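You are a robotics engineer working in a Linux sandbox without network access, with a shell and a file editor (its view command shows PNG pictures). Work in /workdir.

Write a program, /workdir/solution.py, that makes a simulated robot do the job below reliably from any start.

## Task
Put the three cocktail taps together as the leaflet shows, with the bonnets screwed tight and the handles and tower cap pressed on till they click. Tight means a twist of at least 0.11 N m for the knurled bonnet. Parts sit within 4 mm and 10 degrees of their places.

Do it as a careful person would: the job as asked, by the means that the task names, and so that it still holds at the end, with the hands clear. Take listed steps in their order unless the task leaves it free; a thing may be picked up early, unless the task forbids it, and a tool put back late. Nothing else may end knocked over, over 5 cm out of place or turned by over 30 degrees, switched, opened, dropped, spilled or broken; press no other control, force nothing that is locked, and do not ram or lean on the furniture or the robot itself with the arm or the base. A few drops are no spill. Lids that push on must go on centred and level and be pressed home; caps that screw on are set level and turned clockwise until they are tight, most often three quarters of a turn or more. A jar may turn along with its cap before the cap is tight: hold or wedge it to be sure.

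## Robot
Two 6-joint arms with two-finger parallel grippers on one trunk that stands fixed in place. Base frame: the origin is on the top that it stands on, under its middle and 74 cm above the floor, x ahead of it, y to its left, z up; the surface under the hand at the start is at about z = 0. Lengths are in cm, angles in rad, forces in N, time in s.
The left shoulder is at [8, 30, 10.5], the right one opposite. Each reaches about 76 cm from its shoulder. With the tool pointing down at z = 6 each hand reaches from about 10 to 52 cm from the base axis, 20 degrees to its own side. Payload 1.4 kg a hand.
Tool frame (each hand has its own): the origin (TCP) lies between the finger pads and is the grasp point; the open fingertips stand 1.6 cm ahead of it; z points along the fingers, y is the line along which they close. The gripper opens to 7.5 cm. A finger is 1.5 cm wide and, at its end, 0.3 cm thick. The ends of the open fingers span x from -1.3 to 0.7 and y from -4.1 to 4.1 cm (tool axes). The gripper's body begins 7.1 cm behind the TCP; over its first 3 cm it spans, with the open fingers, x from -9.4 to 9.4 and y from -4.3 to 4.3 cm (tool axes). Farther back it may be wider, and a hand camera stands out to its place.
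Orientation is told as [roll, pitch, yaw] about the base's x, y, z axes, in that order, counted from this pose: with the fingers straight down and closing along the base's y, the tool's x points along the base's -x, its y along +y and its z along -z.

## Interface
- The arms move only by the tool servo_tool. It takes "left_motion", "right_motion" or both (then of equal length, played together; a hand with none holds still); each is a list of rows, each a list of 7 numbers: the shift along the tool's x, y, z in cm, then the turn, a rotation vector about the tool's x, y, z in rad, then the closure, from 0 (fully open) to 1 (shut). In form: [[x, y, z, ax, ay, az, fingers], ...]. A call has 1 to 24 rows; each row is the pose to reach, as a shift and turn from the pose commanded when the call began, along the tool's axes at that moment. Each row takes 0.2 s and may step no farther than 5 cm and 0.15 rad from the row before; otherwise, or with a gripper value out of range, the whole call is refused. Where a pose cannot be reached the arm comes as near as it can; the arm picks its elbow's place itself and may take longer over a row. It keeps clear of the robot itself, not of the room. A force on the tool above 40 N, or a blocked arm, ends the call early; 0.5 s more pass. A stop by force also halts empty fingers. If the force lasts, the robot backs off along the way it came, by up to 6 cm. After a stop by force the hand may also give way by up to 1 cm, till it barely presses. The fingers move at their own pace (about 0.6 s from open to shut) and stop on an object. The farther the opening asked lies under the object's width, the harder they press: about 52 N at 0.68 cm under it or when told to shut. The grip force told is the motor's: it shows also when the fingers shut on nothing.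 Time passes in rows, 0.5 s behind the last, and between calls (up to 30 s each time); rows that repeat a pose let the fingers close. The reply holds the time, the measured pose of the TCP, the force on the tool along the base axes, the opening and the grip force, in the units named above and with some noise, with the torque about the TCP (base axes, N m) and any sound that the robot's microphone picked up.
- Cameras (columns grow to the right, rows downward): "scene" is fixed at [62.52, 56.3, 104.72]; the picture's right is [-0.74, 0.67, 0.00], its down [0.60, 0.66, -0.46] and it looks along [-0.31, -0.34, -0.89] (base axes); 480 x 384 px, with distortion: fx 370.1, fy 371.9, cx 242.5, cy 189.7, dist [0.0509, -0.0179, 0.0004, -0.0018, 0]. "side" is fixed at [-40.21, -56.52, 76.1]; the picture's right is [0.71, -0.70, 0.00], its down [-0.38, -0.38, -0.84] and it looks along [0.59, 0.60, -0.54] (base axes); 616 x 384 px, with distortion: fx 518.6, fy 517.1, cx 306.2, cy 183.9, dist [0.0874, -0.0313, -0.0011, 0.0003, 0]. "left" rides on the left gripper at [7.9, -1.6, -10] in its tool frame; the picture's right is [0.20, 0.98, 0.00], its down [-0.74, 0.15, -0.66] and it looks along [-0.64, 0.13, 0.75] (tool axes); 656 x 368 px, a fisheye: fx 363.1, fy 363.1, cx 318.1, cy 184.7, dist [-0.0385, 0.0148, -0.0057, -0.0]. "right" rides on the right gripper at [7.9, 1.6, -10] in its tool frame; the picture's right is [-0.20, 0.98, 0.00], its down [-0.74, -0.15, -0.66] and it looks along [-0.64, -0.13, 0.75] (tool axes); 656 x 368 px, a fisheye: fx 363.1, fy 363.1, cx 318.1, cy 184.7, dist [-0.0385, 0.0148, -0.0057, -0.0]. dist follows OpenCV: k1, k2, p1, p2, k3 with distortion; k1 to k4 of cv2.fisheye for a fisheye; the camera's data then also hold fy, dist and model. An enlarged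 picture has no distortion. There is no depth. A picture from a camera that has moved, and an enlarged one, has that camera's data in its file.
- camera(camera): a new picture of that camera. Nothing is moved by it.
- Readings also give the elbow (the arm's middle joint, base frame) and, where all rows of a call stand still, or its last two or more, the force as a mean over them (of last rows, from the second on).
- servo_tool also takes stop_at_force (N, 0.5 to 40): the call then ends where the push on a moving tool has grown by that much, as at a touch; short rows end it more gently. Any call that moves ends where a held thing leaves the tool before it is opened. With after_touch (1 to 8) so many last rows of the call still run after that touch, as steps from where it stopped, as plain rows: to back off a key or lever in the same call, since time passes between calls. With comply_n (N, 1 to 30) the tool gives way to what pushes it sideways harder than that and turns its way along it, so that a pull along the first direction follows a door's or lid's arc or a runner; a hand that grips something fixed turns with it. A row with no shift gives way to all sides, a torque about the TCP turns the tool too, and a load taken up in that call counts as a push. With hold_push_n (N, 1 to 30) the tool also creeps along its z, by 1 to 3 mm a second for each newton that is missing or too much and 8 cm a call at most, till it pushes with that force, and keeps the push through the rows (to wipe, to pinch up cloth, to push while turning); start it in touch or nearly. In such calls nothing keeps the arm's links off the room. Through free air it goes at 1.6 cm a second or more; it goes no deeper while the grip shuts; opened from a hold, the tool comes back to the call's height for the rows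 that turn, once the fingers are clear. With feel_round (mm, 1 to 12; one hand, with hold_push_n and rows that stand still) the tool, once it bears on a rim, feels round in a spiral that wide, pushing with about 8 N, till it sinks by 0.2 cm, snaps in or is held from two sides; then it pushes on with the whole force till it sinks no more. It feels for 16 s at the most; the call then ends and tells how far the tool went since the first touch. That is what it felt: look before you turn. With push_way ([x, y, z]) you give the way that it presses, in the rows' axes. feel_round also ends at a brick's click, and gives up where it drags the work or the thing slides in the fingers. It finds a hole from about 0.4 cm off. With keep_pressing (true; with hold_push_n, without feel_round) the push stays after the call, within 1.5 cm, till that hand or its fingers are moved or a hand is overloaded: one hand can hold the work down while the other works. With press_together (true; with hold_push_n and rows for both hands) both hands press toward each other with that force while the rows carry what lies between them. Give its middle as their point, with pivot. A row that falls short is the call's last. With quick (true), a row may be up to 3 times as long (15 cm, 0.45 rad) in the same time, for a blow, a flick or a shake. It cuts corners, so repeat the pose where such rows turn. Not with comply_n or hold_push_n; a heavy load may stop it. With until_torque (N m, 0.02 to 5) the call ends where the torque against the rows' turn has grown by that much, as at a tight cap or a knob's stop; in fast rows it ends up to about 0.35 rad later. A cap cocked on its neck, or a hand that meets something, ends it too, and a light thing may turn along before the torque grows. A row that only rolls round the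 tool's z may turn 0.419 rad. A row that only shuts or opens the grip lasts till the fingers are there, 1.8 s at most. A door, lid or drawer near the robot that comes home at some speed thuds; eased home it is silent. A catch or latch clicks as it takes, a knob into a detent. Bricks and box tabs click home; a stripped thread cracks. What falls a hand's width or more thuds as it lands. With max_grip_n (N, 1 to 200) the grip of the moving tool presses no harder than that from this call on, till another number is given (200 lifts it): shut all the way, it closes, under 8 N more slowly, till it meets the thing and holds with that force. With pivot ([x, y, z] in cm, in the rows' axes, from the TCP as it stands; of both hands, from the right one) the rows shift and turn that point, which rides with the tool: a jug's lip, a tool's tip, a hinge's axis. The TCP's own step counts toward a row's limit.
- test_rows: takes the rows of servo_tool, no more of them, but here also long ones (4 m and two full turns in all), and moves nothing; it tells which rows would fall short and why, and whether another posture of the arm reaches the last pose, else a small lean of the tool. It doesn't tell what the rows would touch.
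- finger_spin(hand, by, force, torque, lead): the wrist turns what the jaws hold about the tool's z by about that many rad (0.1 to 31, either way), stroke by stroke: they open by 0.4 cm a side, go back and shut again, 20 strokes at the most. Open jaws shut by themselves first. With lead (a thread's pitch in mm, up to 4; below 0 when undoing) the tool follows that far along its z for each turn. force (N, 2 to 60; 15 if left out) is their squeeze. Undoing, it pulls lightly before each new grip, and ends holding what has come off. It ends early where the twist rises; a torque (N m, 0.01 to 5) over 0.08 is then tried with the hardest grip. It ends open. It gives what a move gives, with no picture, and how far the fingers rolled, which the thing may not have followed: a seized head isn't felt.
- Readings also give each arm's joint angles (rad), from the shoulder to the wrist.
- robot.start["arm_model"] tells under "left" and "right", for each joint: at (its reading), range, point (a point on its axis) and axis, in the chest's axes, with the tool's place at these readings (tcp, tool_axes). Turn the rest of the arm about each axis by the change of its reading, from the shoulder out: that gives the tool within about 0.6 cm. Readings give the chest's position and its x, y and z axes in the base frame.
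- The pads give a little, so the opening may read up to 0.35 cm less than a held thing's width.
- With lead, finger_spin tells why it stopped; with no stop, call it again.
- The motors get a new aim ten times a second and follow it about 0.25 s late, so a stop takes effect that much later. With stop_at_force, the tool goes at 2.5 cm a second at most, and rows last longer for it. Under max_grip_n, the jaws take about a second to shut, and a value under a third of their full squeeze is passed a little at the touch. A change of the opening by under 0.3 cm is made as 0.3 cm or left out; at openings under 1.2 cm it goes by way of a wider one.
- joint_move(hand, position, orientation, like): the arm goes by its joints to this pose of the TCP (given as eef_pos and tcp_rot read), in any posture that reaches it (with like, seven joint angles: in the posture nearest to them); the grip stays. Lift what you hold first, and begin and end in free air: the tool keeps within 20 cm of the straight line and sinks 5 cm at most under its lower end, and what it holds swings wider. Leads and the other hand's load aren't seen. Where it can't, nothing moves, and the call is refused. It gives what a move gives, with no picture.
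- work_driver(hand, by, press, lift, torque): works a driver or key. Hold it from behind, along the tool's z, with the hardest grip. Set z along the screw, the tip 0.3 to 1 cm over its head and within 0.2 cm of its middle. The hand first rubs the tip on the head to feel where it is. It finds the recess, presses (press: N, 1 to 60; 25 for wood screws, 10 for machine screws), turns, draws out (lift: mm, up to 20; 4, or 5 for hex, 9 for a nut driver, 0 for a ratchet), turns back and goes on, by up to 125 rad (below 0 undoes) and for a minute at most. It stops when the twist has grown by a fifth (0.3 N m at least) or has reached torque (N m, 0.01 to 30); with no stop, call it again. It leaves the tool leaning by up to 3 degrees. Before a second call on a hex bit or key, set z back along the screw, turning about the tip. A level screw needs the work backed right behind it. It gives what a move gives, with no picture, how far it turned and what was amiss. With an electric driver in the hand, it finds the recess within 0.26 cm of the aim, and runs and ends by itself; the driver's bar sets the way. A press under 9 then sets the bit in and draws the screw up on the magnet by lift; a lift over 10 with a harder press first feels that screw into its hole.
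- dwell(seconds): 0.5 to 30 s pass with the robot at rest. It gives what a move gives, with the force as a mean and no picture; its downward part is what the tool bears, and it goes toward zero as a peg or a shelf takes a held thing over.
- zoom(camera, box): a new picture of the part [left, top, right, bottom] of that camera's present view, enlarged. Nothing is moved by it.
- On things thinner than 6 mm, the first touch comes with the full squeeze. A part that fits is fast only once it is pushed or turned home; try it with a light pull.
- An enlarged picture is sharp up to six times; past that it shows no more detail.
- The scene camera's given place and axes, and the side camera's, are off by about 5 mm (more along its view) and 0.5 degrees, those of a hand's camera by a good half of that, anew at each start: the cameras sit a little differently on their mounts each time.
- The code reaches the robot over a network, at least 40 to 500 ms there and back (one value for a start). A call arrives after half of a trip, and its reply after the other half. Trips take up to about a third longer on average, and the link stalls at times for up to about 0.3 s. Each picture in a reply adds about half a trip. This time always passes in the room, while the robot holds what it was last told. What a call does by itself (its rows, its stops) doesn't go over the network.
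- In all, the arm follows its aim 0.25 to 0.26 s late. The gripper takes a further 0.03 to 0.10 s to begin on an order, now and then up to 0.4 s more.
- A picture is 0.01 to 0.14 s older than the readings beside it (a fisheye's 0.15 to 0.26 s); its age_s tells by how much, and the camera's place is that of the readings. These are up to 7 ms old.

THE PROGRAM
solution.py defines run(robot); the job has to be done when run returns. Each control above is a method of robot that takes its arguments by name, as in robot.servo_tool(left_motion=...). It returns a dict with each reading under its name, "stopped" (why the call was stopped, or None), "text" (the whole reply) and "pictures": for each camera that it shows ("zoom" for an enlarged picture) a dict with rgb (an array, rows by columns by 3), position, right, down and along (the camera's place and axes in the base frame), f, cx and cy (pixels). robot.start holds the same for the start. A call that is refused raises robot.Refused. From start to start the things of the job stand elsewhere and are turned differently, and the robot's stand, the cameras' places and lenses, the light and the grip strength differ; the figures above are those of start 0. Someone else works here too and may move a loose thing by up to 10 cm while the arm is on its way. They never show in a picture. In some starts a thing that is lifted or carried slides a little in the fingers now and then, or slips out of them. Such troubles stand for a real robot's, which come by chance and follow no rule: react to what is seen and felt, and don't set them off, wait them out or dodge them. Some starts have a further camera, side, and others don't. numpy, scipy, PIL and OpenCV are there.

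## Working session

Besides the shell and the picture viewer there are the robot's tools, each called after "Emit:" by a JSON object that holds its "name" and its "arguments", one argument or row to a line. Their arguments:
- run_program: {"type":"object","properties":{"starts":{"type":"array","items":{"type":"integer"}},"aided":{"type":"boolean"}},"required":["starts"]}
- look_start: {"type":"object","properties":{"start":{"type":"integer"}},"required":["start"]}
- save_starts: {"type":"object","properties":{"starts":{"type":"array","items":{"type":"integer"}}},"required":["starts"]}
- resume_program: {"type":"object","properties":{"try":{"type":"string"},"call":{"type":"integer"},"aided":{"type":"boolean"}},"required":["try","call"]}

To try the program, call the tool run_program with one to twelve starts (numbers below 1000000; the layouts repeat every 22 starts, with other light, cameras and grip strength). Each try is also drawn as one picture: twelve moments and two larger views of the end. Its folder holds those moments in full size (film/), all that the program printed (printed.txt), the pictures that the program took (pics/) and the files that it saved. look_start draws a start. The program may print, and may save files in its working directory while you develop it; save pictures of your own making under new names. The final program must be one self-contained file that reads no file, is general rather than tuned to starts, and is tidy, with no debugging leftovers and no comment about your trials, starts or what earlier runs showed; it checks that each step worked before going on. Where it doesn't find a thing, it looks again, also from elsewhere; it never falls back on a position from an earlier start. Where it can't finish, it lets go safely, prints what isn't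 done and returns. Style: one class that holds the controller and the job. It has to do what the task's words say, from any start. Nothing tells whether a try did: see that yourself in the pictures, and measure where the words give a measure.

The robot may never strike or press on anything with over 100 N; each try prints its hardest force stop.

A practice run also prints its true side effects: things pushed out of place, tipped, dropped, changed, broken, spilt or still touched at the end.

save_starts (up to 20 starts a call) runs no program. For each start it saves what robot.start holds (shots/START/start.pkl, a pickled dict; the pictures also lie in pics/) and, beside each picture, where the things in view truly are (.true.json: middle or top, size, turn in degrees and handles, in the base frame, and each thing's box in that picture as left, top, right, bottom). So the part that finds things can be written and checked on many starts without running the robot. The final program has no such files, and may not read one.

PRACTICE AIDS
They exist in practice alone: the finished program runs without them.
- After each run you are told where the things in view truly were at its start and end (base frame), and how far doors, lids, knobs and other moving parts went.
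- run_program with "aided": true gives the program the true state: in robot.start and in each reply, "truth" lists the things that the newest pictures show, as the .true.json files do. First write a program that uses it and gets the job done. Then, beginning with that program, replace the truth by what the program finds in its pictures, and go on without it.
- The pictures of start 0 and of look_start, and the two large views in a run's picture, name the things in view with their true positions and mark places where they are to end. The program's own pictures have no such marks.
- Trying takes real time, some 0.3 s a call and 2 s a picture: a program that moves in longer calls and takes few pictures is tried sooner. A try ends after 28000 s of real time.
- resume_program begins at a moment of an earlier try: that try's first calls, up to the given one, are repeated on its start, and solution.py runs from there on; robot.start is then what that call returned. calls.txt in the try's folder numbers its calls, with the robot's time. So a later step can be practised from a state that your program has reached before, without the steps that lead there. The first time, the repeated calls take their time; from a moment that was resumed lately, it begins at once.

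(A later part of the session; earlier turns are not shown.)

```bash
cd /workdir; ls; wc -l src/* solution.py; cat x6.py; cat params.json; ls runs | tail -20; nproc
```

```text
build.py
chk1.py
dev.py
devrun.py
e1.py
ed.py
f1.py
f2.py
f3.py
f4.py
f5.py
g1.py
g2.py
h1.py
h2.py
insp.py
k1.py
k2.py
kin.py
lg.sh
lib0.py
mk.sh
old
params.json
pics
q1.py
refine.py
runs
shots
show.py
solution.py
sp.py
src
start0
study.py
study2.py
sv.py
sv_leaflet,rack_19.pkl
sv_tray,grate,cap,bonnet,bush_20.pkl
svs.py
t1.pkl
t1.py
t2.pkl
t2.py
t3.py
t3_3.pkl
t3_6.pkl
t4.py
t5.py
t6.py
t7.py
tile.py
tl.py
tower.py
towers.pkl
view
vis.py
x1.py
x2.py
x3.py
x4.py
x5.py
x6.py
   206 src/a_geom.py
   296 src/b_vision.py
   217 src/c_shapes.py
   264 src/d_motion.py
   130 src/e_look.py
   169 src/e_more.py
   425 src/f_work.py
   107 src/g_job.py
  1942 solution.py
  3756 total
def experiment(d):
    if not STATE: d.get_ready(); d.checkpoint('ready')
    for step in STEPS:
        step=[(k,g) for k,g in step if not any(t.done and t.kind==k and norm(t.pose[:3,3]-g[:3,3])<2 for t in d.things)]
        for kind,goal in (d.best_order(step) if len(step)>1 else step):
            d.say('STEP',kind,goal[:3,3]); d.mount(kind,goal); d.checkpoint('done '+kind)
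{"t0x": 0.5417, "t0z": 1.5317999999999998, "b0x": -0.633, "b0z": 1.4764, "a0x": 0.5823999999999999, "a0y": 0.2748, "a0z": 1.6021999999999998, "a1x": 0.5969, "a1y": 0.7706, "a1z": -1.1898, "a2x": 0.6053, "a2y": 2.0352, "a2z": -4.2201, "b1x": -1.2809, "b1y": -0.0145, "b1z": 0.6727000000000001, "b2x": -4.2947, "b2y": 0.1674, "b2z": -2.7293000000000003, "sp": 7.8, "fx": -10.027, "fz": 19.4, "fro": 0.999, "fri": 0.667, "sx": -4.795, "sz": 19.999, "sw": 0.685, "sl": 1.381, "hw": 0.272, "hl": 0.916, "colz": 19.965, "cr": 2.577, "cri": 2.218, "bx0": -6.561, "bx1": -3.041, "by": 10.753, "bz0": 14.701, "bz1": 18.513, "br": 0.414, "px0": -17.2755, "px1": 3.7035, "py": 13.5372, "pz": 0.372, "wx0": -4.7223, "wx1": 2.1508, "wy": 11.5453, "wz": 0.6, "wr": 0.48, "fr": 3.4433, "footz": 1.0556, "az": 16.4, "ar": 1.1, "seatx": -12.1, "seata": 4.68, "seatb": 12.1867, "seatz": 1.2237, "sp0x": -12.6455, "sp1x": -13.0275, "sp0r": 0.507, "sp1r": 0.4601, "dr": 2.478, "dt": 0.3093, "dz": 4.0188, "tabw": 0.88, "tabt": 0.2, "tabb": 0.8, "tabz": 0, "rx0": 7.5, "rx1": 7.5, "ry": 10.5, "rx2": 7.5, "rx3": 7.5, "ry2": 10.5, "holdz": 2.7, "traya": 4.5, "trayb": 12, "trayc": 4.249, "trayd": 11.7839, "trayz": 0.1389, "ga": 4.05, "gb": 11.5, "gh": 1.5, "gta": 1.18, "gtb": 0.52, "gtz": 3.17, "gty": 11.0, "c0r": 2.195, "c0z": 0.8469, "c1r": 2.665, "c1z": 1.9551, "c2r": 1.775, "c2z": 2.5909, "c3z": 2.9, "l0r": 0.55, "l1r": 0.6549, "l1z": 0.1, "l2z": 1.1886, "l2r": 0.4032, "l3z": 1.5549, "l4z": 4.4844, "l3r": 0.2769, "ur": 0.935, "uz": 0.96, "ur2": 0.896, "uz0": 1.0003, "uh": 0.492, "nr": 1.427, "nz": 1.7136, "nr2": 1.088, "nz0": 0.05, "nh": 0.46, "h0r": 0.8874, "h0z": 1.5321, "h1r": 0.7447, "h2r": 0.9976, "h2z": 3.8, "h3r": 1.1841, "h3z": 4.9236, "h4r": 1.176, "h4z": 7.394, "h5r": 0.8787, "pz0": 0, "pr": 0.2599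, "uH": 1.0, "gs": 10.57, "gw": 0.28, "rima": 4.49, "rimb": 11.99, "trayl": 0.18, "h5z": 7.9689, "ur3": 0.935}022_start0
022_start6
023_start0
023_start6
024_start0
024_start6
025_start0
025_start6
026_start0
027_start0
028_start0
029_start0
030_start0
030_start1
030_start2
030_start4
031_start0
031_start1
031_start2
031_start4
2
```

```bash
cd /workdir; cat src/a_geom.py src/b_vision.py
```

```text
"""Assembles three cocktail taps on their tower, in the order of the leaflet.

Lengths are in cm, angles in rad unless a name says otherwise. Poses are 4 x 4 matrices.
The world frame stands on the table under the tower's column: x to the tower's back,
y to its left, z up. Things are found by fitting the edges of their shapes to pictures.
"""
from itertools import permutations, product
from types import SimpleNamespace as Record

import cv2
import numpy as np
from numpy.linalg import inv, norm
from scipy.optimize import least_squares
from scipy.spatial import ConvexHull
from scipy.spatial.distance import cdist
from scipy.spatial.transform import Rotation

X, Y, Z = np.eye(3)
DEG = np.pi / 180


def altered(record, **changes):
    return Record(**{**vars(record), **changes})


# ---------------------------------------------------------------- poses

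def shift(x=0.0, y=0.0, z=0.0):
    M = np.eye(4)
    M[:3, 3] = x, y, z
    return M


def turn(axis, angle):
    """Turn about coordinate axis 0, 1 or 2; the angle may be an array."""
    angle = np.asarray(angle, float)
    M = np.broadcast_to(np.eye(4), angle.shape + (4, 4)).copy()
    i, j = (axis + 1) % 3, (axis + 2) % 3
    M[..., i, i] = M[..., j, j] = np.cos(angle)
    M[..., j, i] = np.sin(angle)
    M[..., i, j] = -np.sin(angle)
    return M


def twist(v):
    """Pose of a shift and a rotation vector."""
    M = shift(*v[:3])
    M[:3, :3] = cv2.Rodrigues(np.array(v[3:], float))[0]
    return M


def untwist(M):
    return np.concatenate([M[..., :3, 3], Rotation.from_matrix(M[..., :3, :3]).as_rotvec()], -1)


def apply(M, points):
    return np.asarray(points, float) @ M[:3, :3].T + M[:3, 3]


def heading(M):
    return np.arctan2(M[1, 0], M[0, 0]) if abs(M[2, 2]) > 0.7 else np.arctan2(M[1, 2], M[0, 2])


def levelled(M, z):
    """The upright pose at height z that is nearest to M."""
    return shift(M[0, 3], M[1, 3], z) @ turn(2, heading(M))


def pointing(tilt, yaw):
    """Tool axes that point down and lean forward by tilt, facing yaw (both in degrees)."""
    return turn(2, np.multiply(yaw, DEG)) @ turn(1, np.pi - np.multiply(tilt, DEG))


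def aimed(a, b):
    """A pose at point a whose z points at b."""
    d = np.subtract(b, a)
    return shift(*a) @ turn(2, np.arctan2(d[1], d[0])) @ turn(1, np.arccos(d[2] / norm(d)))


def line(A, B, step=0.5, angle=0.04):
    """Poses on the straight way from A to B, both included."""
    v = untwist(inv(A) @ B)
    n = max(1, int(np.ceil(max(norm(v[:3]) / step, norm(v[3:]) / angle))))
    return np.array([A @ twist(v * k / n) for k in range(n + 1)])


# ---------------------------------------------------------------- arm

SIDE = {"left": 1, "right": -1}
SHOULDER, UPPER_ARM, FOREARM, WRIST, TOOL = (2.0, 0.0, 10.5), 26.40, 25.22, 7.39, (4.35, 0.0, 16.67)
LIMITS = np.array([[-2.0, -1.535, 0.1, -1.29, -1.53, -2.055], [2.0, 2.05, 2.81, 1.775, 1.53, 2.055]])
LEVERS = np.array([45.0, 45.0, 35.0, 25.0, 20.0, 14.0])     # how far each joint's turn moves the hand
STIFFNESS = np.array([200.0, 200.0, 200.0, 10.0, 10.0, 10.0])     # N m per rad that a joint lags
# An arm's flaws: shift and turn of its foot, offsets of joints two to six, sag of joints two to five per N m.
USUAL_FLAWS = np.r_[[0.0] * 11, 0.06 * DEG, 0.12 * DEG, 0.4 * DEG, 0.5 * DEG]
FLAW_SPREAD = np.r_[1.5, 1.5, 0.8, 0.015, 0.015, 0.05, [0.04] * 5, 0.05 * DEG, 0.08 * DEG, 0.2 * DEG, 0.3 * DEG]


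def chain(q):
    """Frames of the six joints and the tool, in the arm's own frame, for joint angles q."""
    q = np.asarray(q)
    links = (np.eye(4), shift(*SHOULDER), shift(z=UPPER_ARM), shift(z=FOREARM), shift(z=WRIST), np.eye(4))
    frames = [np.eye(4)]
    for i, (link, axis) in enumerate(zip(links, (2, 1, 1, 1, 0, 2))):
        frames.append(frames[-1] @ link @ turn(axis, q[..., i]))
    return frames[1:] + [frames[-1] @ shift(*TOOL)]


def solve_joints(M):
    """Joint angles for tool poses in the arm's own frame; NaN where they are too far."""
    R = M[..., :3, :3]
    wrist = M[..., :3, 3] - R @ TOOL
    swing = np.arctan2(wrist[..., 1], wrist[..., 0])
    R = turn(2, -swing)[..., :3, :3] @ R
    pitch = np.arctan2(-R[..., 0, 2], -R[..., 2, 2]) + np.pi
    r = np.hypot(wrist[..., 0], wrist[..., 1]) - SHOULDER[0] - WRIST * np.sin(pitch)
    z = wrist[..., 2] - SHOULDER[2] - WRIST * np.cos(pitch)
    c = (r * r + z * z - UPPER_ARM ** 2 - FOREARM ** 2) / (2 * UPPER_ARM * FOREARM)
    elbow = np.arccos(np.where(np.abs(c) <= 1, c, np.nan))
    lift = np.arctan2(r, z) - np.arctan2(FOREARM * np.sin(elbow), UPPER_ARM + FOREARM * np.cos(elbow))
    return np.stack([swing, lift, elbow, pitch - lift - elbow, -np.arcsin(np.clip(R[..., 1, 2], -1, 1)),
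                     np.arctan2(R[..., 1, 0], R[..., 1, 1])], -1)


def spaced(path, step):
    """Postures along a path of postures, at most a step apart."""
    return np.vstack([np.linspace(a, b, 1 + int(norm((b - a) * LEVERS) / step), endpoint=False)
                      for a, b in zip(path, path[1:])] + [path[-1]])


def gravity_torques(q):
    """What the links' weight asks of joints two to five (N m)."""
    F = chain(q)
    at = [f[..., :3, 3] for f in F]
    masses = ((1, (at[1] + at[2]) / 2, 1.3), (2, (at[2] + at[3]) / 2, 1.0), (3, at[4], 0.4),
              (4, (F[6] @ [-3.5, 0, -12, 1])[..., :3], 1.05))
    return np.stack([sum((F[i][..., :3, axis] * np.cross(c - at[i], -0.098 * m * Z)).sum(-1)
                         for j, c, m in masses if j >= i)
                     for i, axis in ((1, 1), (2, 1), (3, 1), (4, 0))], -1)


def read_pose(reply, hand):
    """The tool's pose as read, in the arm's own frame."""
    M = shift(*(np.array(reply[hand + "_eef_pos"]) - [6, 30 * SIDE[hand], 0]))
    M[:3, :3] = Rotation.from_euler("xyz", reply[hand + "_tcp_rot"]).as_matrix() @ np.diag([-1.0, 1.0, -1.0])
    return M


def hand_balls(hand, width):
    """Balls (x, y, z, radius) in the tool frame that make up the gripper."""
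    finger = [(x, y, z, r) for xs, y, z, r in (
        ((0.3, -0.45), 0.15, 1.4, 0.2), ((0.2, -0.5, -1.2), 0.22, 0.6, 0.3), ((0.1, -1, -2.1), 0.35, -0.7, 0.42),
        ((-0.1, -1.7, -3.3), 0.75, -2.2, 0.7), ((-0.4, -2.3, -4.4), 1.25, -3.8, 1.0),
        ((-0.6, -3.2, -6, -8.5), 1.4, -5.5, 1.2)) for x in xs]
    s = -SIDE[hand]
    return np.array([(x, k * (y + width / 2), z, r) for k in (1, -1) for x, y, z, r in finger]
                    + [(x, y, -7.4, 1.65) for x in (-8.4, -6.5, -4.5, -2.6, -0.7) for y in (-2.9, 0, 2.9)]
                    + [(-4.35, 0, z, 3.1) for z in (-10.5, -13, -15.5, -18)]
                    + [(x, s * x / 5, -12, 0.9) for x in (-0.5, 1.5, 3.5, 5.5)] + [(8.35, s * 1.6, -10.9, 1.7)])


FINGER_BALLS = 36
LINK_BALLS = {1: [(0, 0, z, 4.0) for z in (16, 21, 26)],
              2: [(-2, 0, z, 4.5) for z in (4, 9, 14, 19)],
              3: [(0, 0, 0, 3.6), (-4.5, 0, 2.5, 3.0), (-6.0, 0, WRIST, 3.4)]}


# ---------------------------------------------------------------- convex solids, as rows (normal, offset)

def block(lo, hi):
    return np.c_[np.vstack([np.eye(3), -np.eye(3)]), np.r_[hi, -np.array(lo)]]


def cone(r0, z0, r1, z1, n=12):
    t = np.arange(n) * 2 * np.pi / n
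    slope = (r1 - r0) / (z1 - z0)
    sides = np.c_[np.cos(t), np.sin(t), np.tile([-slope, r0 * np.cos(np.pi / n) - slope * z0], (n, 1))]
    return np.vstack([sides / np.hypot(1, slope), [0, 0, 1, z1], [0, 0, -1, -z0]])


def moved(M, solids):
    return [np.c_[S[:, :3] @ M[:3, :3].T, S[:, 3] + S[:, :3] @ M[:3, :3].T @ M[:3, 3]] for S in solids]


def rod(a, b, r, n=10):
    return moved(aimed(a, b), [cone(r, 0, r, norm(np.subtract(b, a)), n)])[0]


def distance(points, solids):
    """How far each point is from the nearest solid, or a little less."""
    S = np.vstack(solids)
    first = np.cumsum([0] + [len(s) for s in solids[:-1]])
    return np.maximum.reduceat(points @ S[:, :3].T - S[:, 3], first, 1).min(1)


def hidden(points, eye, solids, slack=0.04):
    """Which points lie behind a solid, seen from eye."""
    if not solids:
        return np.zeros(len(points), bool)
    S = np.vstack(solids)
    first = np.cumsum([0] + [len(s) for s in solids[:-1]])
    along = (eye - points) @ S[:, :3].T
    t = (S[:, 3] - slack - points @ S[:, :3].T) / np.where(np.abs(along) < 1e-9, 1e-9, along)
    enter = np.maximum.reduceat(np.where(along < -1e-9, t, 0), first, 1)
    leave = np.minimum.reduceat(np.where(along >= -1e-9, t, 1), first, 1)
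    return (np.maximum(enter, 0) < np.minimum(leave, 1)).any(1)


# ---------------------------------------------------------------- shapes and their edges

def shape(solids=(), lines=(), soft=(), rings=(), cones=(), paint=()):
    """lines: (a, b); soft: lines that look sharp only from afar; rings: (middle, axis, r, the normals (outward,
    along) of the two faces that meet there); cones, seen by their outline: (a, b, ra, rb); paint: (colour, point)."""
    return Record(solids=list(solids), lines=list(lines), soft=list(soft), rings=list(rings), cones=list(cones),
                  paint=list(paint))


def joined(*parts):
    """One shape of several (pose, shape)."""
    whole = shape()
    for M, s in parts:
        whole.solids += moved(M, s.solids)
        whole.lines += [apply(M, ends) for ends in s.lines]
        whole.rings += [(apply(M, c), M[:3, :3] @ axis, *rest) for c, axis, *rest in s.rings]
        whole.cones += [(apply(M, a), apply(M, b), ra, rb) for a, b, ra, rb in s.cones]
        whole.paint += [(colour, apply(M, p)) for colour, p in s.paint]
    return whole


def lathe(profile, paint=()):
    """A shape turned about z. Its profile of (r, z) runs up the outside and in over the top."""
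    profile = np.array(profile, float)
    normals = np.diff(profile, axis=0)[:, ::-1] * [1, -1]
    normals /= norm(normals, axis=1, keepdims=True)
    rising = [(a, b) for a, b in zip(profile, profile[1:]) if b[1] > a[1]]
    return shape(solids=[cone(*a, *b) for a, b in rising],
                 rings=[(Z * z, Z, r, (m, n)) for (r, z), m, n in zip(profile[1:], normals, normals[1:]) if m @ n < 0.87],
                 cones=[(Z * a[1], Z * b[1], a[0], b[0]) for a, b in rising], paint=paint)


def ring(middle, r):
    return middle, Z, r, ((0, 1), (0, 1))


def frame(x0, x1, y0, y1, z):
    corners = [(x0, y0, z), (x1, y0, z), (x1, y1, z), (x0, y1, z)]
    return list(zip(corners, corners[1:] + corners[:1]))


def rounded(lo, hi, r):
    """A block with rounded edges."""
    B = block(lo, hi)
    bevels = [np.r_[B[i, :3] + B[j, :3], B[i, 3] + B[j, 3] - 0.6 * r] * 0.5 ** 0.5
              for i in range(6) for j in range(i) if i % 3 != j % 3]
    corners = list(product(*zip(np.add(lo, r), np.subtract(hi, r))))
    return shape(solids=[np.vstack([B] + bevels)],
                 cones=[(a, b, r, r) for a, b in product(corners, corners)
                        if a < b and np.not_equal(a, b).sum() == 1])


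def edges(s, eye, step):
    """Points along the shape's edges and outlines as seen from eye, and their directions."""
    lines = np.reshape(s.lines + (s.soft if norm(eye) > 45 else []), (-1, 2, 3))
    if s.cones:
        a, b, ra, rb = (np.array(v, float).reshape(len(v), -1) for v in zip(*s.cones))
        length = norm(b - a, axis=1, keepdims=True)
        d = (b - a) / length
        height = ((eye - a) * d).sum(1, keepdims=True)
        u = eye - a - height * d
        far = norm(u, axis=1, keepdims=True) + 1e-9
        c = (ra + (rb - ra) * height / length) / far
        for k in (1, -1):
            w = (c * u + k * np.sqrt(np.maximum(1 - c * c, 0)) * np.cross(d, u)) / far
            lines = np.vstack([lines, np.stack([a + ra * w, b + rb * w], 1)[np.abs(c[:, 0]) < 0.98]])

    def spread(lengths):
        n = np.maximum(np.round(lengths / step), 1).astype(int)
        i = np.repeat(np.arange(len(n)), n)
        return i, ((np.arange(len(i)) - (np.cumsum(n) - n)[i] + 0.5) / n[i])[:, None]

    d = lines[:, 1] - lines[:, 0]
    i, t = spread(norm(d, axis=1))
    points, ways = lines[i, 0] + t * d[i], d[i]
    if s.rings:
        middle, axis, r, faces = (np.array(v, float) for v in zip(*s.rings))
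        u = np.cross(axis, Y)
        u /= norm(u, axis=1, keepdims=True)
        i, t = spread(2 * np.pi * r)
        out = np.cos(2 * np.pi * t) * u[i] + np.sin(2 * np.pi * t) * np.cross(axis, u)[i]
        rim = middle[i] + r[i, None] * out
        facing = (faces[i] @ np.stack([out, axis[i]], 1) @ (eye - rim)[..., None]).max((1, 2)) > 0
        points, ways = np.vstack([points, rim[facing]]), np.vstack([ways, np.cross(axis[i], out)[facing]])
    return points, ways / norm(ways, axis=1, keepdims=True)


def hull(s, step):
    """Points all over the shape."""
    return np.vstack([edges(s, eye, step)[0] for eye in ((50, 0, 40), (0, -50, -40))] + [c[:2] for c in s.cones])


def toppled(s, angle):
    """The pose of a shape that is tipped over by an angle and lies on the table."""
    return shift(z=-apply(turn(1, angle), hull(s, 0.2))[:, 2].min()) @ turn(1, angle)


# ---------------------------------------------------------------- pictures

def make_view(picture):
    """A pinhole picture with the camera's pose in the base frame."""
    C = shift(*picture["position"])
    C[:3, :3] = Rotation.from_matrix(np.array([picture[k] for k in ("right", "down", "along")]).T).as_matrix()
    rgb = cv2.GaussianBlur(np.ascontiguousarray(picture["rgb"]).astype(np.float32), (0, 0), 0.6)
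    return Record(rgb=rgb, tone=np.sqrt(rgb + 4), f=picture["f"], middle=np.array([picture["cx"], picture["cy"]]),
                  size=np.array(rgb.shape[1::-1]), pose=C, screens=[], maps={})


def project(view, points):
    return view.middle + view.f * points[..., :2] / np.maximum(points[..., 2:], 1e-3)


def shows(view, points):
    """Which points of the world show in a view."""
    Q = apply(inv(view.pose), points)
    uv = project(view, Q)
    ok = (Q[:, 2] > 5) & ((uv > 0) & (uv < view.size)).all(1)
    ok[ok] = ~hidden(points[ok], view.pose[:3, 3], view.screens)
    return ok


def outline(s, M, view, spacing, clip=True):
    """The shape's edge points that show in the view: in its own frame, in the camera's,
    in pixels, and their normals in the picture."""
    N = inv(view.pose) @ M
    eye = inv(N)[:3, 3]
    P, D = edges(s, eye, spacing * norm(eye) / view.f)
    Q = apply(N, P)
    uv = project(view, Q)
    ok = Q[:, 2] > 2
    if clip:
        ok &= ((uv > 3) & (uv < view.size - 4)).all(1)
    ok[ok] = ~hidden(P[ok], eye, s.solids + moved(inv(M), view.screens))
    tangent = project(view, Q[ok] + 0.01 * D[ok] @ N[:3, :3].T) - uv[ok]
    tangent /= norm(tangent, axis=1, keepdims=True) + 1e-12
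    return P[ok], Q[ok], uv[ok], tangent[:, ::-1] * [1, -1]


def edge_peaks(view, uv, normal, reach):
    """Offsets along the normals at which the picture has edges, and their weights."""
    k = np.arange(-reach - 1, reach + 1.01, 0.5)
    across = uv[:, None] + k[None, :, None] * normal[:, None]
    profile = 0
    for t in range(-2, 3):
        at = (across + t * (normal[:, ::-1] * [1, -1])[:, None]).astype(np.float32)
        profile = profile + cv2.remap(view.tone, at, None, cv2.INTER_LINEAR, borderMode=cv2.BORDER_REPLICATE) / 5
    slope = norm(profile[:, 2:] - profile[:, :-2], axis=2)
    a, b, c = slope[:, :-2], slope[:, 1:-1], slope[:, 2:]
    peak = (b > a) & (b >= c) & (b > 0.12)
    offset = k[2:-2] + 0.25 * (a - c) / np.where(peak, a - 2 * b + c, -1e9)
    return offset, np.where(peak, b * b / (b * b + 0.25), 0)


def fit(s, M, views, spread, widths=(6, 3, 1.5, 0.8), pivot=np.eye(4), expected=None):
    """Moves a shape from pose M till its edges lie on those of the pictures. spread tells how far it may
    shift and turn about the pivot, from M or from where it is expected. Gives the pose, the share of
    the edges that was found, and how firmly the pictures fix the pose (an information matrix)."""
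    prior = np.diag(np.square(2.0 / np.array(spread)))
    origin = inv((M if expected is None else expected) @ pivot)
    for width in widths:
        rows = []
        for view in views:
            P, Q, uv, normal = outline(s, M, view, 5)
            if len(P):
                g = view.f / Q[:, 2:] * np.c_[normal, -(normal * Q[:, :2]).sum(1) / Q[:, 2]]
                g = g @ (inv(view.pose) @ M @ pivot)[:3, :3]
                rows.append((np.c_[g, np.cross(apply(inv(pivot), P), g)],
                             *edge_peaks(view, uv, normal, int(3 * width + 2))))
        if sum(len(r[0]) for r in rows) < 12:
            return Record(pose=M, match=0.0, info=np.zeros((6, 6)), count=0)
        J, offset, weight = (np.vstack(v) for v in zip(*rows))
        so_far, x = untwist(origin @ M @ pivot), np.zeros(6)
        for _ in range(8):
            near = weight * np.exp(-0.5 * ((offset - (J @ x)[:, None]) / width) ** 2)
            total = near.sum(1)
            found = total / (total + 0.15)
            info = J.T @ (J * found[:, None])
            x = np.linalg.solve(info + prior * width,
                                J.T @ ((near * offset).sum(1) / (total + 0.15)) - width * prior @ so_far)
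        M = M @ pivot @ twist(x) @ inv(pivot)
    return Record(pose=M, match=found.mean(), info=info / 4, count=len(found))


def edge_maps(view, radius):
    """For eight directions, how much more than usual an edge runs that way within radius of each pixel."""
    if "edges" not in view.maps:
        gx, gy = (cv2.Sobel(view.tone, -1, *d) / 8 for d in ((1, 0), (0, 1)))
        xx, xy, yy = (cv2.GaussianBlur(v.sum(2), (0, 0), 1) for v in (gx * gx, gx * gy, gy * gy))
        across = [xx * np.cos(a) ** 2 + xy * np.sin(2 * a) + yy * np.sin(a) ** 2 for a in np.arange(8) * np.pi / 8]
        view.maps["edges"] = [np.maximum(v - 4 * (xx + yy - v), 0) / (xx + yy + 0.12) for v in across]
    if radius not in view.maps:
        disc = cv2.getStructuringElement(cv2.MORPH_ELLIPSE, (2 * radius + 1,) * 2)
        maps = np.array([cv2.GaussianBlur(cv2.dilate(m, disc), (0, 0), 0.5 * radius + 0.3)
                         for m in view.maps["edges"]])
        usual = cv2.blur(maps.mean(0), (8 * radius + 9,) * 2)
        view.maps[radius] = np.pad(maps - usual, ((0, 0), (1, 1), (1, 1))).astype(np.float16)
    return view.maps[radius]


def colour_map(view, colour):
    """How much each pixel looks like the colour, from 0 to 1."""
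    if "hues" not in view.maps:
        rgb = view.rgb + 6
        light = rgb.sum(2)
        grey = np.median((rgb / light[..., None])[::4, ::4].reshape(-1, 3), 0)
        r, g, b = np.moveaxis(rgb / np.clip(grey, (0.32, 0.32, 0.26), (0.41, 0.345, 0.35)), 2, 0)
        small = cv2.resize(light / 3, None, fx=0.125, fy=0.125, interpolation=cv2.INTER_AREA)
        around = cv2.resize(cv2.medianBlur(small.clip(0, 255).astype(np.uint8), 41), light.shape[::-1]) + 1.0
        view.maps["hues"] = (r - b) / (r + b), (r - g) / (r + g), light / 3 / around
    if colour not in view.maps:
        warm, red, bright = view.maps["hues"]

        def rise(v, lo, hi):
            return np.clip((v - lo) / (hi - lo), 0, 1)

        view.maps[colour] = np.pad({
            "brass": lambda: rise(warm, 0.12, 0.3) * rise(red, 0.24, 0.16) * rise(red, -0.04, 0.02),
            "wood": lambda: rise(warm, 0.08, 0.18) * rise(red, 0.02, 0.07) * rise(red, 0.3, 0.22),
            "red": lambda: rise(red, 0.3, 0.4),
            "orange": lambda: rise(warm, 0.3, 0.45) * rise(red, 0.1, 0.16) * rise(red, 0.4, 0.32),
            "green": lambda: rise(red, -0.12, -0.22),
            "dark": lambda: rise(bright, 0.85, 0.6) * rise(warm, 0.25, 0.15),
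            "white": lambda: rise(bright, 1.15, 1.4) * rise(warm, 0.2, 0.1)}[colour](), 1)
    return view.maps[colour]


def pixels(view, points, offsets):
    """Rows and columns, in a map with a border, of camera points shifted by each of the offsets."""
    uv = project(view, points + (offsets @ view.pose[:3, :3])[:, None])
    uv = np.clip(uv + 1.5, 0, view.size + 1).astype(int)
    return uv[..., 1], uv[..., 0]


def painted(s, M, view, offsets=np.zeros((1, 3))):
    """How well the picture has the shape's colours at pose M shifted by each of the offsets."""
    if not s.paint:
        return np.zeros(len(offsets))
    colours, P = (np.array(v) for v in zip(*s.paint))
    N = inv(view.pose) @ M
    shown = ~hidden(P, inv(N)[:3, 3], s.solids + moved(inv(M), view.screens), 0.25)
    kinds = set(colours[shown])
    return sum((colour_map(view, c)[pixels(view, apply(N, P[shown & (colours == c)]), offsets)].mean(1)
                for c in kinds), np.zeros(len(offsets))) / max(len(kinds), 1)


def scores(s, M, views, offsets, step):
    """How well the shape fits the pictures at pose M shifted by each of the offsets, which lie step apart."""
    total = np.zeros(len(offsets))
    for view in views:
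        P, Q, _, normal = outline(s, M, view, 5, clip=False)
        if len(P) < 6:
            continue
        few = slice(None, None, 1 + len(P) // 200)
        radius = int(2 ** np.clip(np.round(np.log2(0.5 * step * view.f / norm(Q.mean(0)))), 0, 4))
        way = np.round(np.arctan2(normal[few, 1], normal[few, 0]) / (np.pi / 8)).astype(int) % 8
        total += edge_maps(view, radius)[(way, *pixels(view, Q[few], offsets))].mean(1, dtype=np.float32)
        total += 0.3 * painted(s, M, view, offsets)
    return total


def square(half, step):
    steps = np.arange(-round(half / step), round(half / step) + 1) * step
    return np.array([(x, y, 0.0) for x in steps for y in steps])


def search(s, poses, views, offsets, step, count=1, apart=3.0, allowed=None):
    """The best places of a shape, shifted from any of the poses by any of the offsets: (score, place, pose)."""
    table = np.array([scores(s, M, views, offsets, step) for M in poses])
    places = np.array([M[:3, 3] + offsets for M in poses])
    if allowed:
        table[~allowed(places.reshape(-1, 3)).reshape(table.shape)] = -9
    found = []
    while len(found) < count and table.max() > -9:
        i, j = np.unravel_index(table.argmax(), table.shape)
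        found.append((table[i, j], shift(*offsets[j]) @ poses[i], poses[i]))
        table[norm(places - places[i, j], axis=2) < apart] = -9
    return found


def track(s, poses, view, reach, spread, pivot, level=False):
    """Fits a shape that lies within reach of one of the poses, the likeliest first, shifted level or across the view."""
    ray = (poses[0] @ pivot)[:3, 3] - view.pose[:3, 3]
    scale = view.f / norm(ray)
    step = max(reach / 14, 3 / scale)
    offsets = square(reach, step)
    if not level:
        across = np.cross(ray, view.pose[:3, 0])
        offsets = offsets[:, :2] @ [v / norm(v) for v in (across, np.cross(ray, across))]
    starts = search(s, poses, [view], offsets, step, 3, 2.5 * step) + [(0, pose, pose) for pose in poses[:4]]
    widths = np.geomspace(0.9 * step * scale, 0.9, 6)
    seen = max((fit(s, M, [view], spread, widths, pivot, pose) for _, M, pose in starts), key=lambda seen: seen.match)
    seen.paint = painted(s, seen.pose, view)[0]
    seen.share = seen.count / max(len(outline(s, seen.pose, altered(view, screens=[]), 5, clip=False)[0]), 1)
    return seen
```

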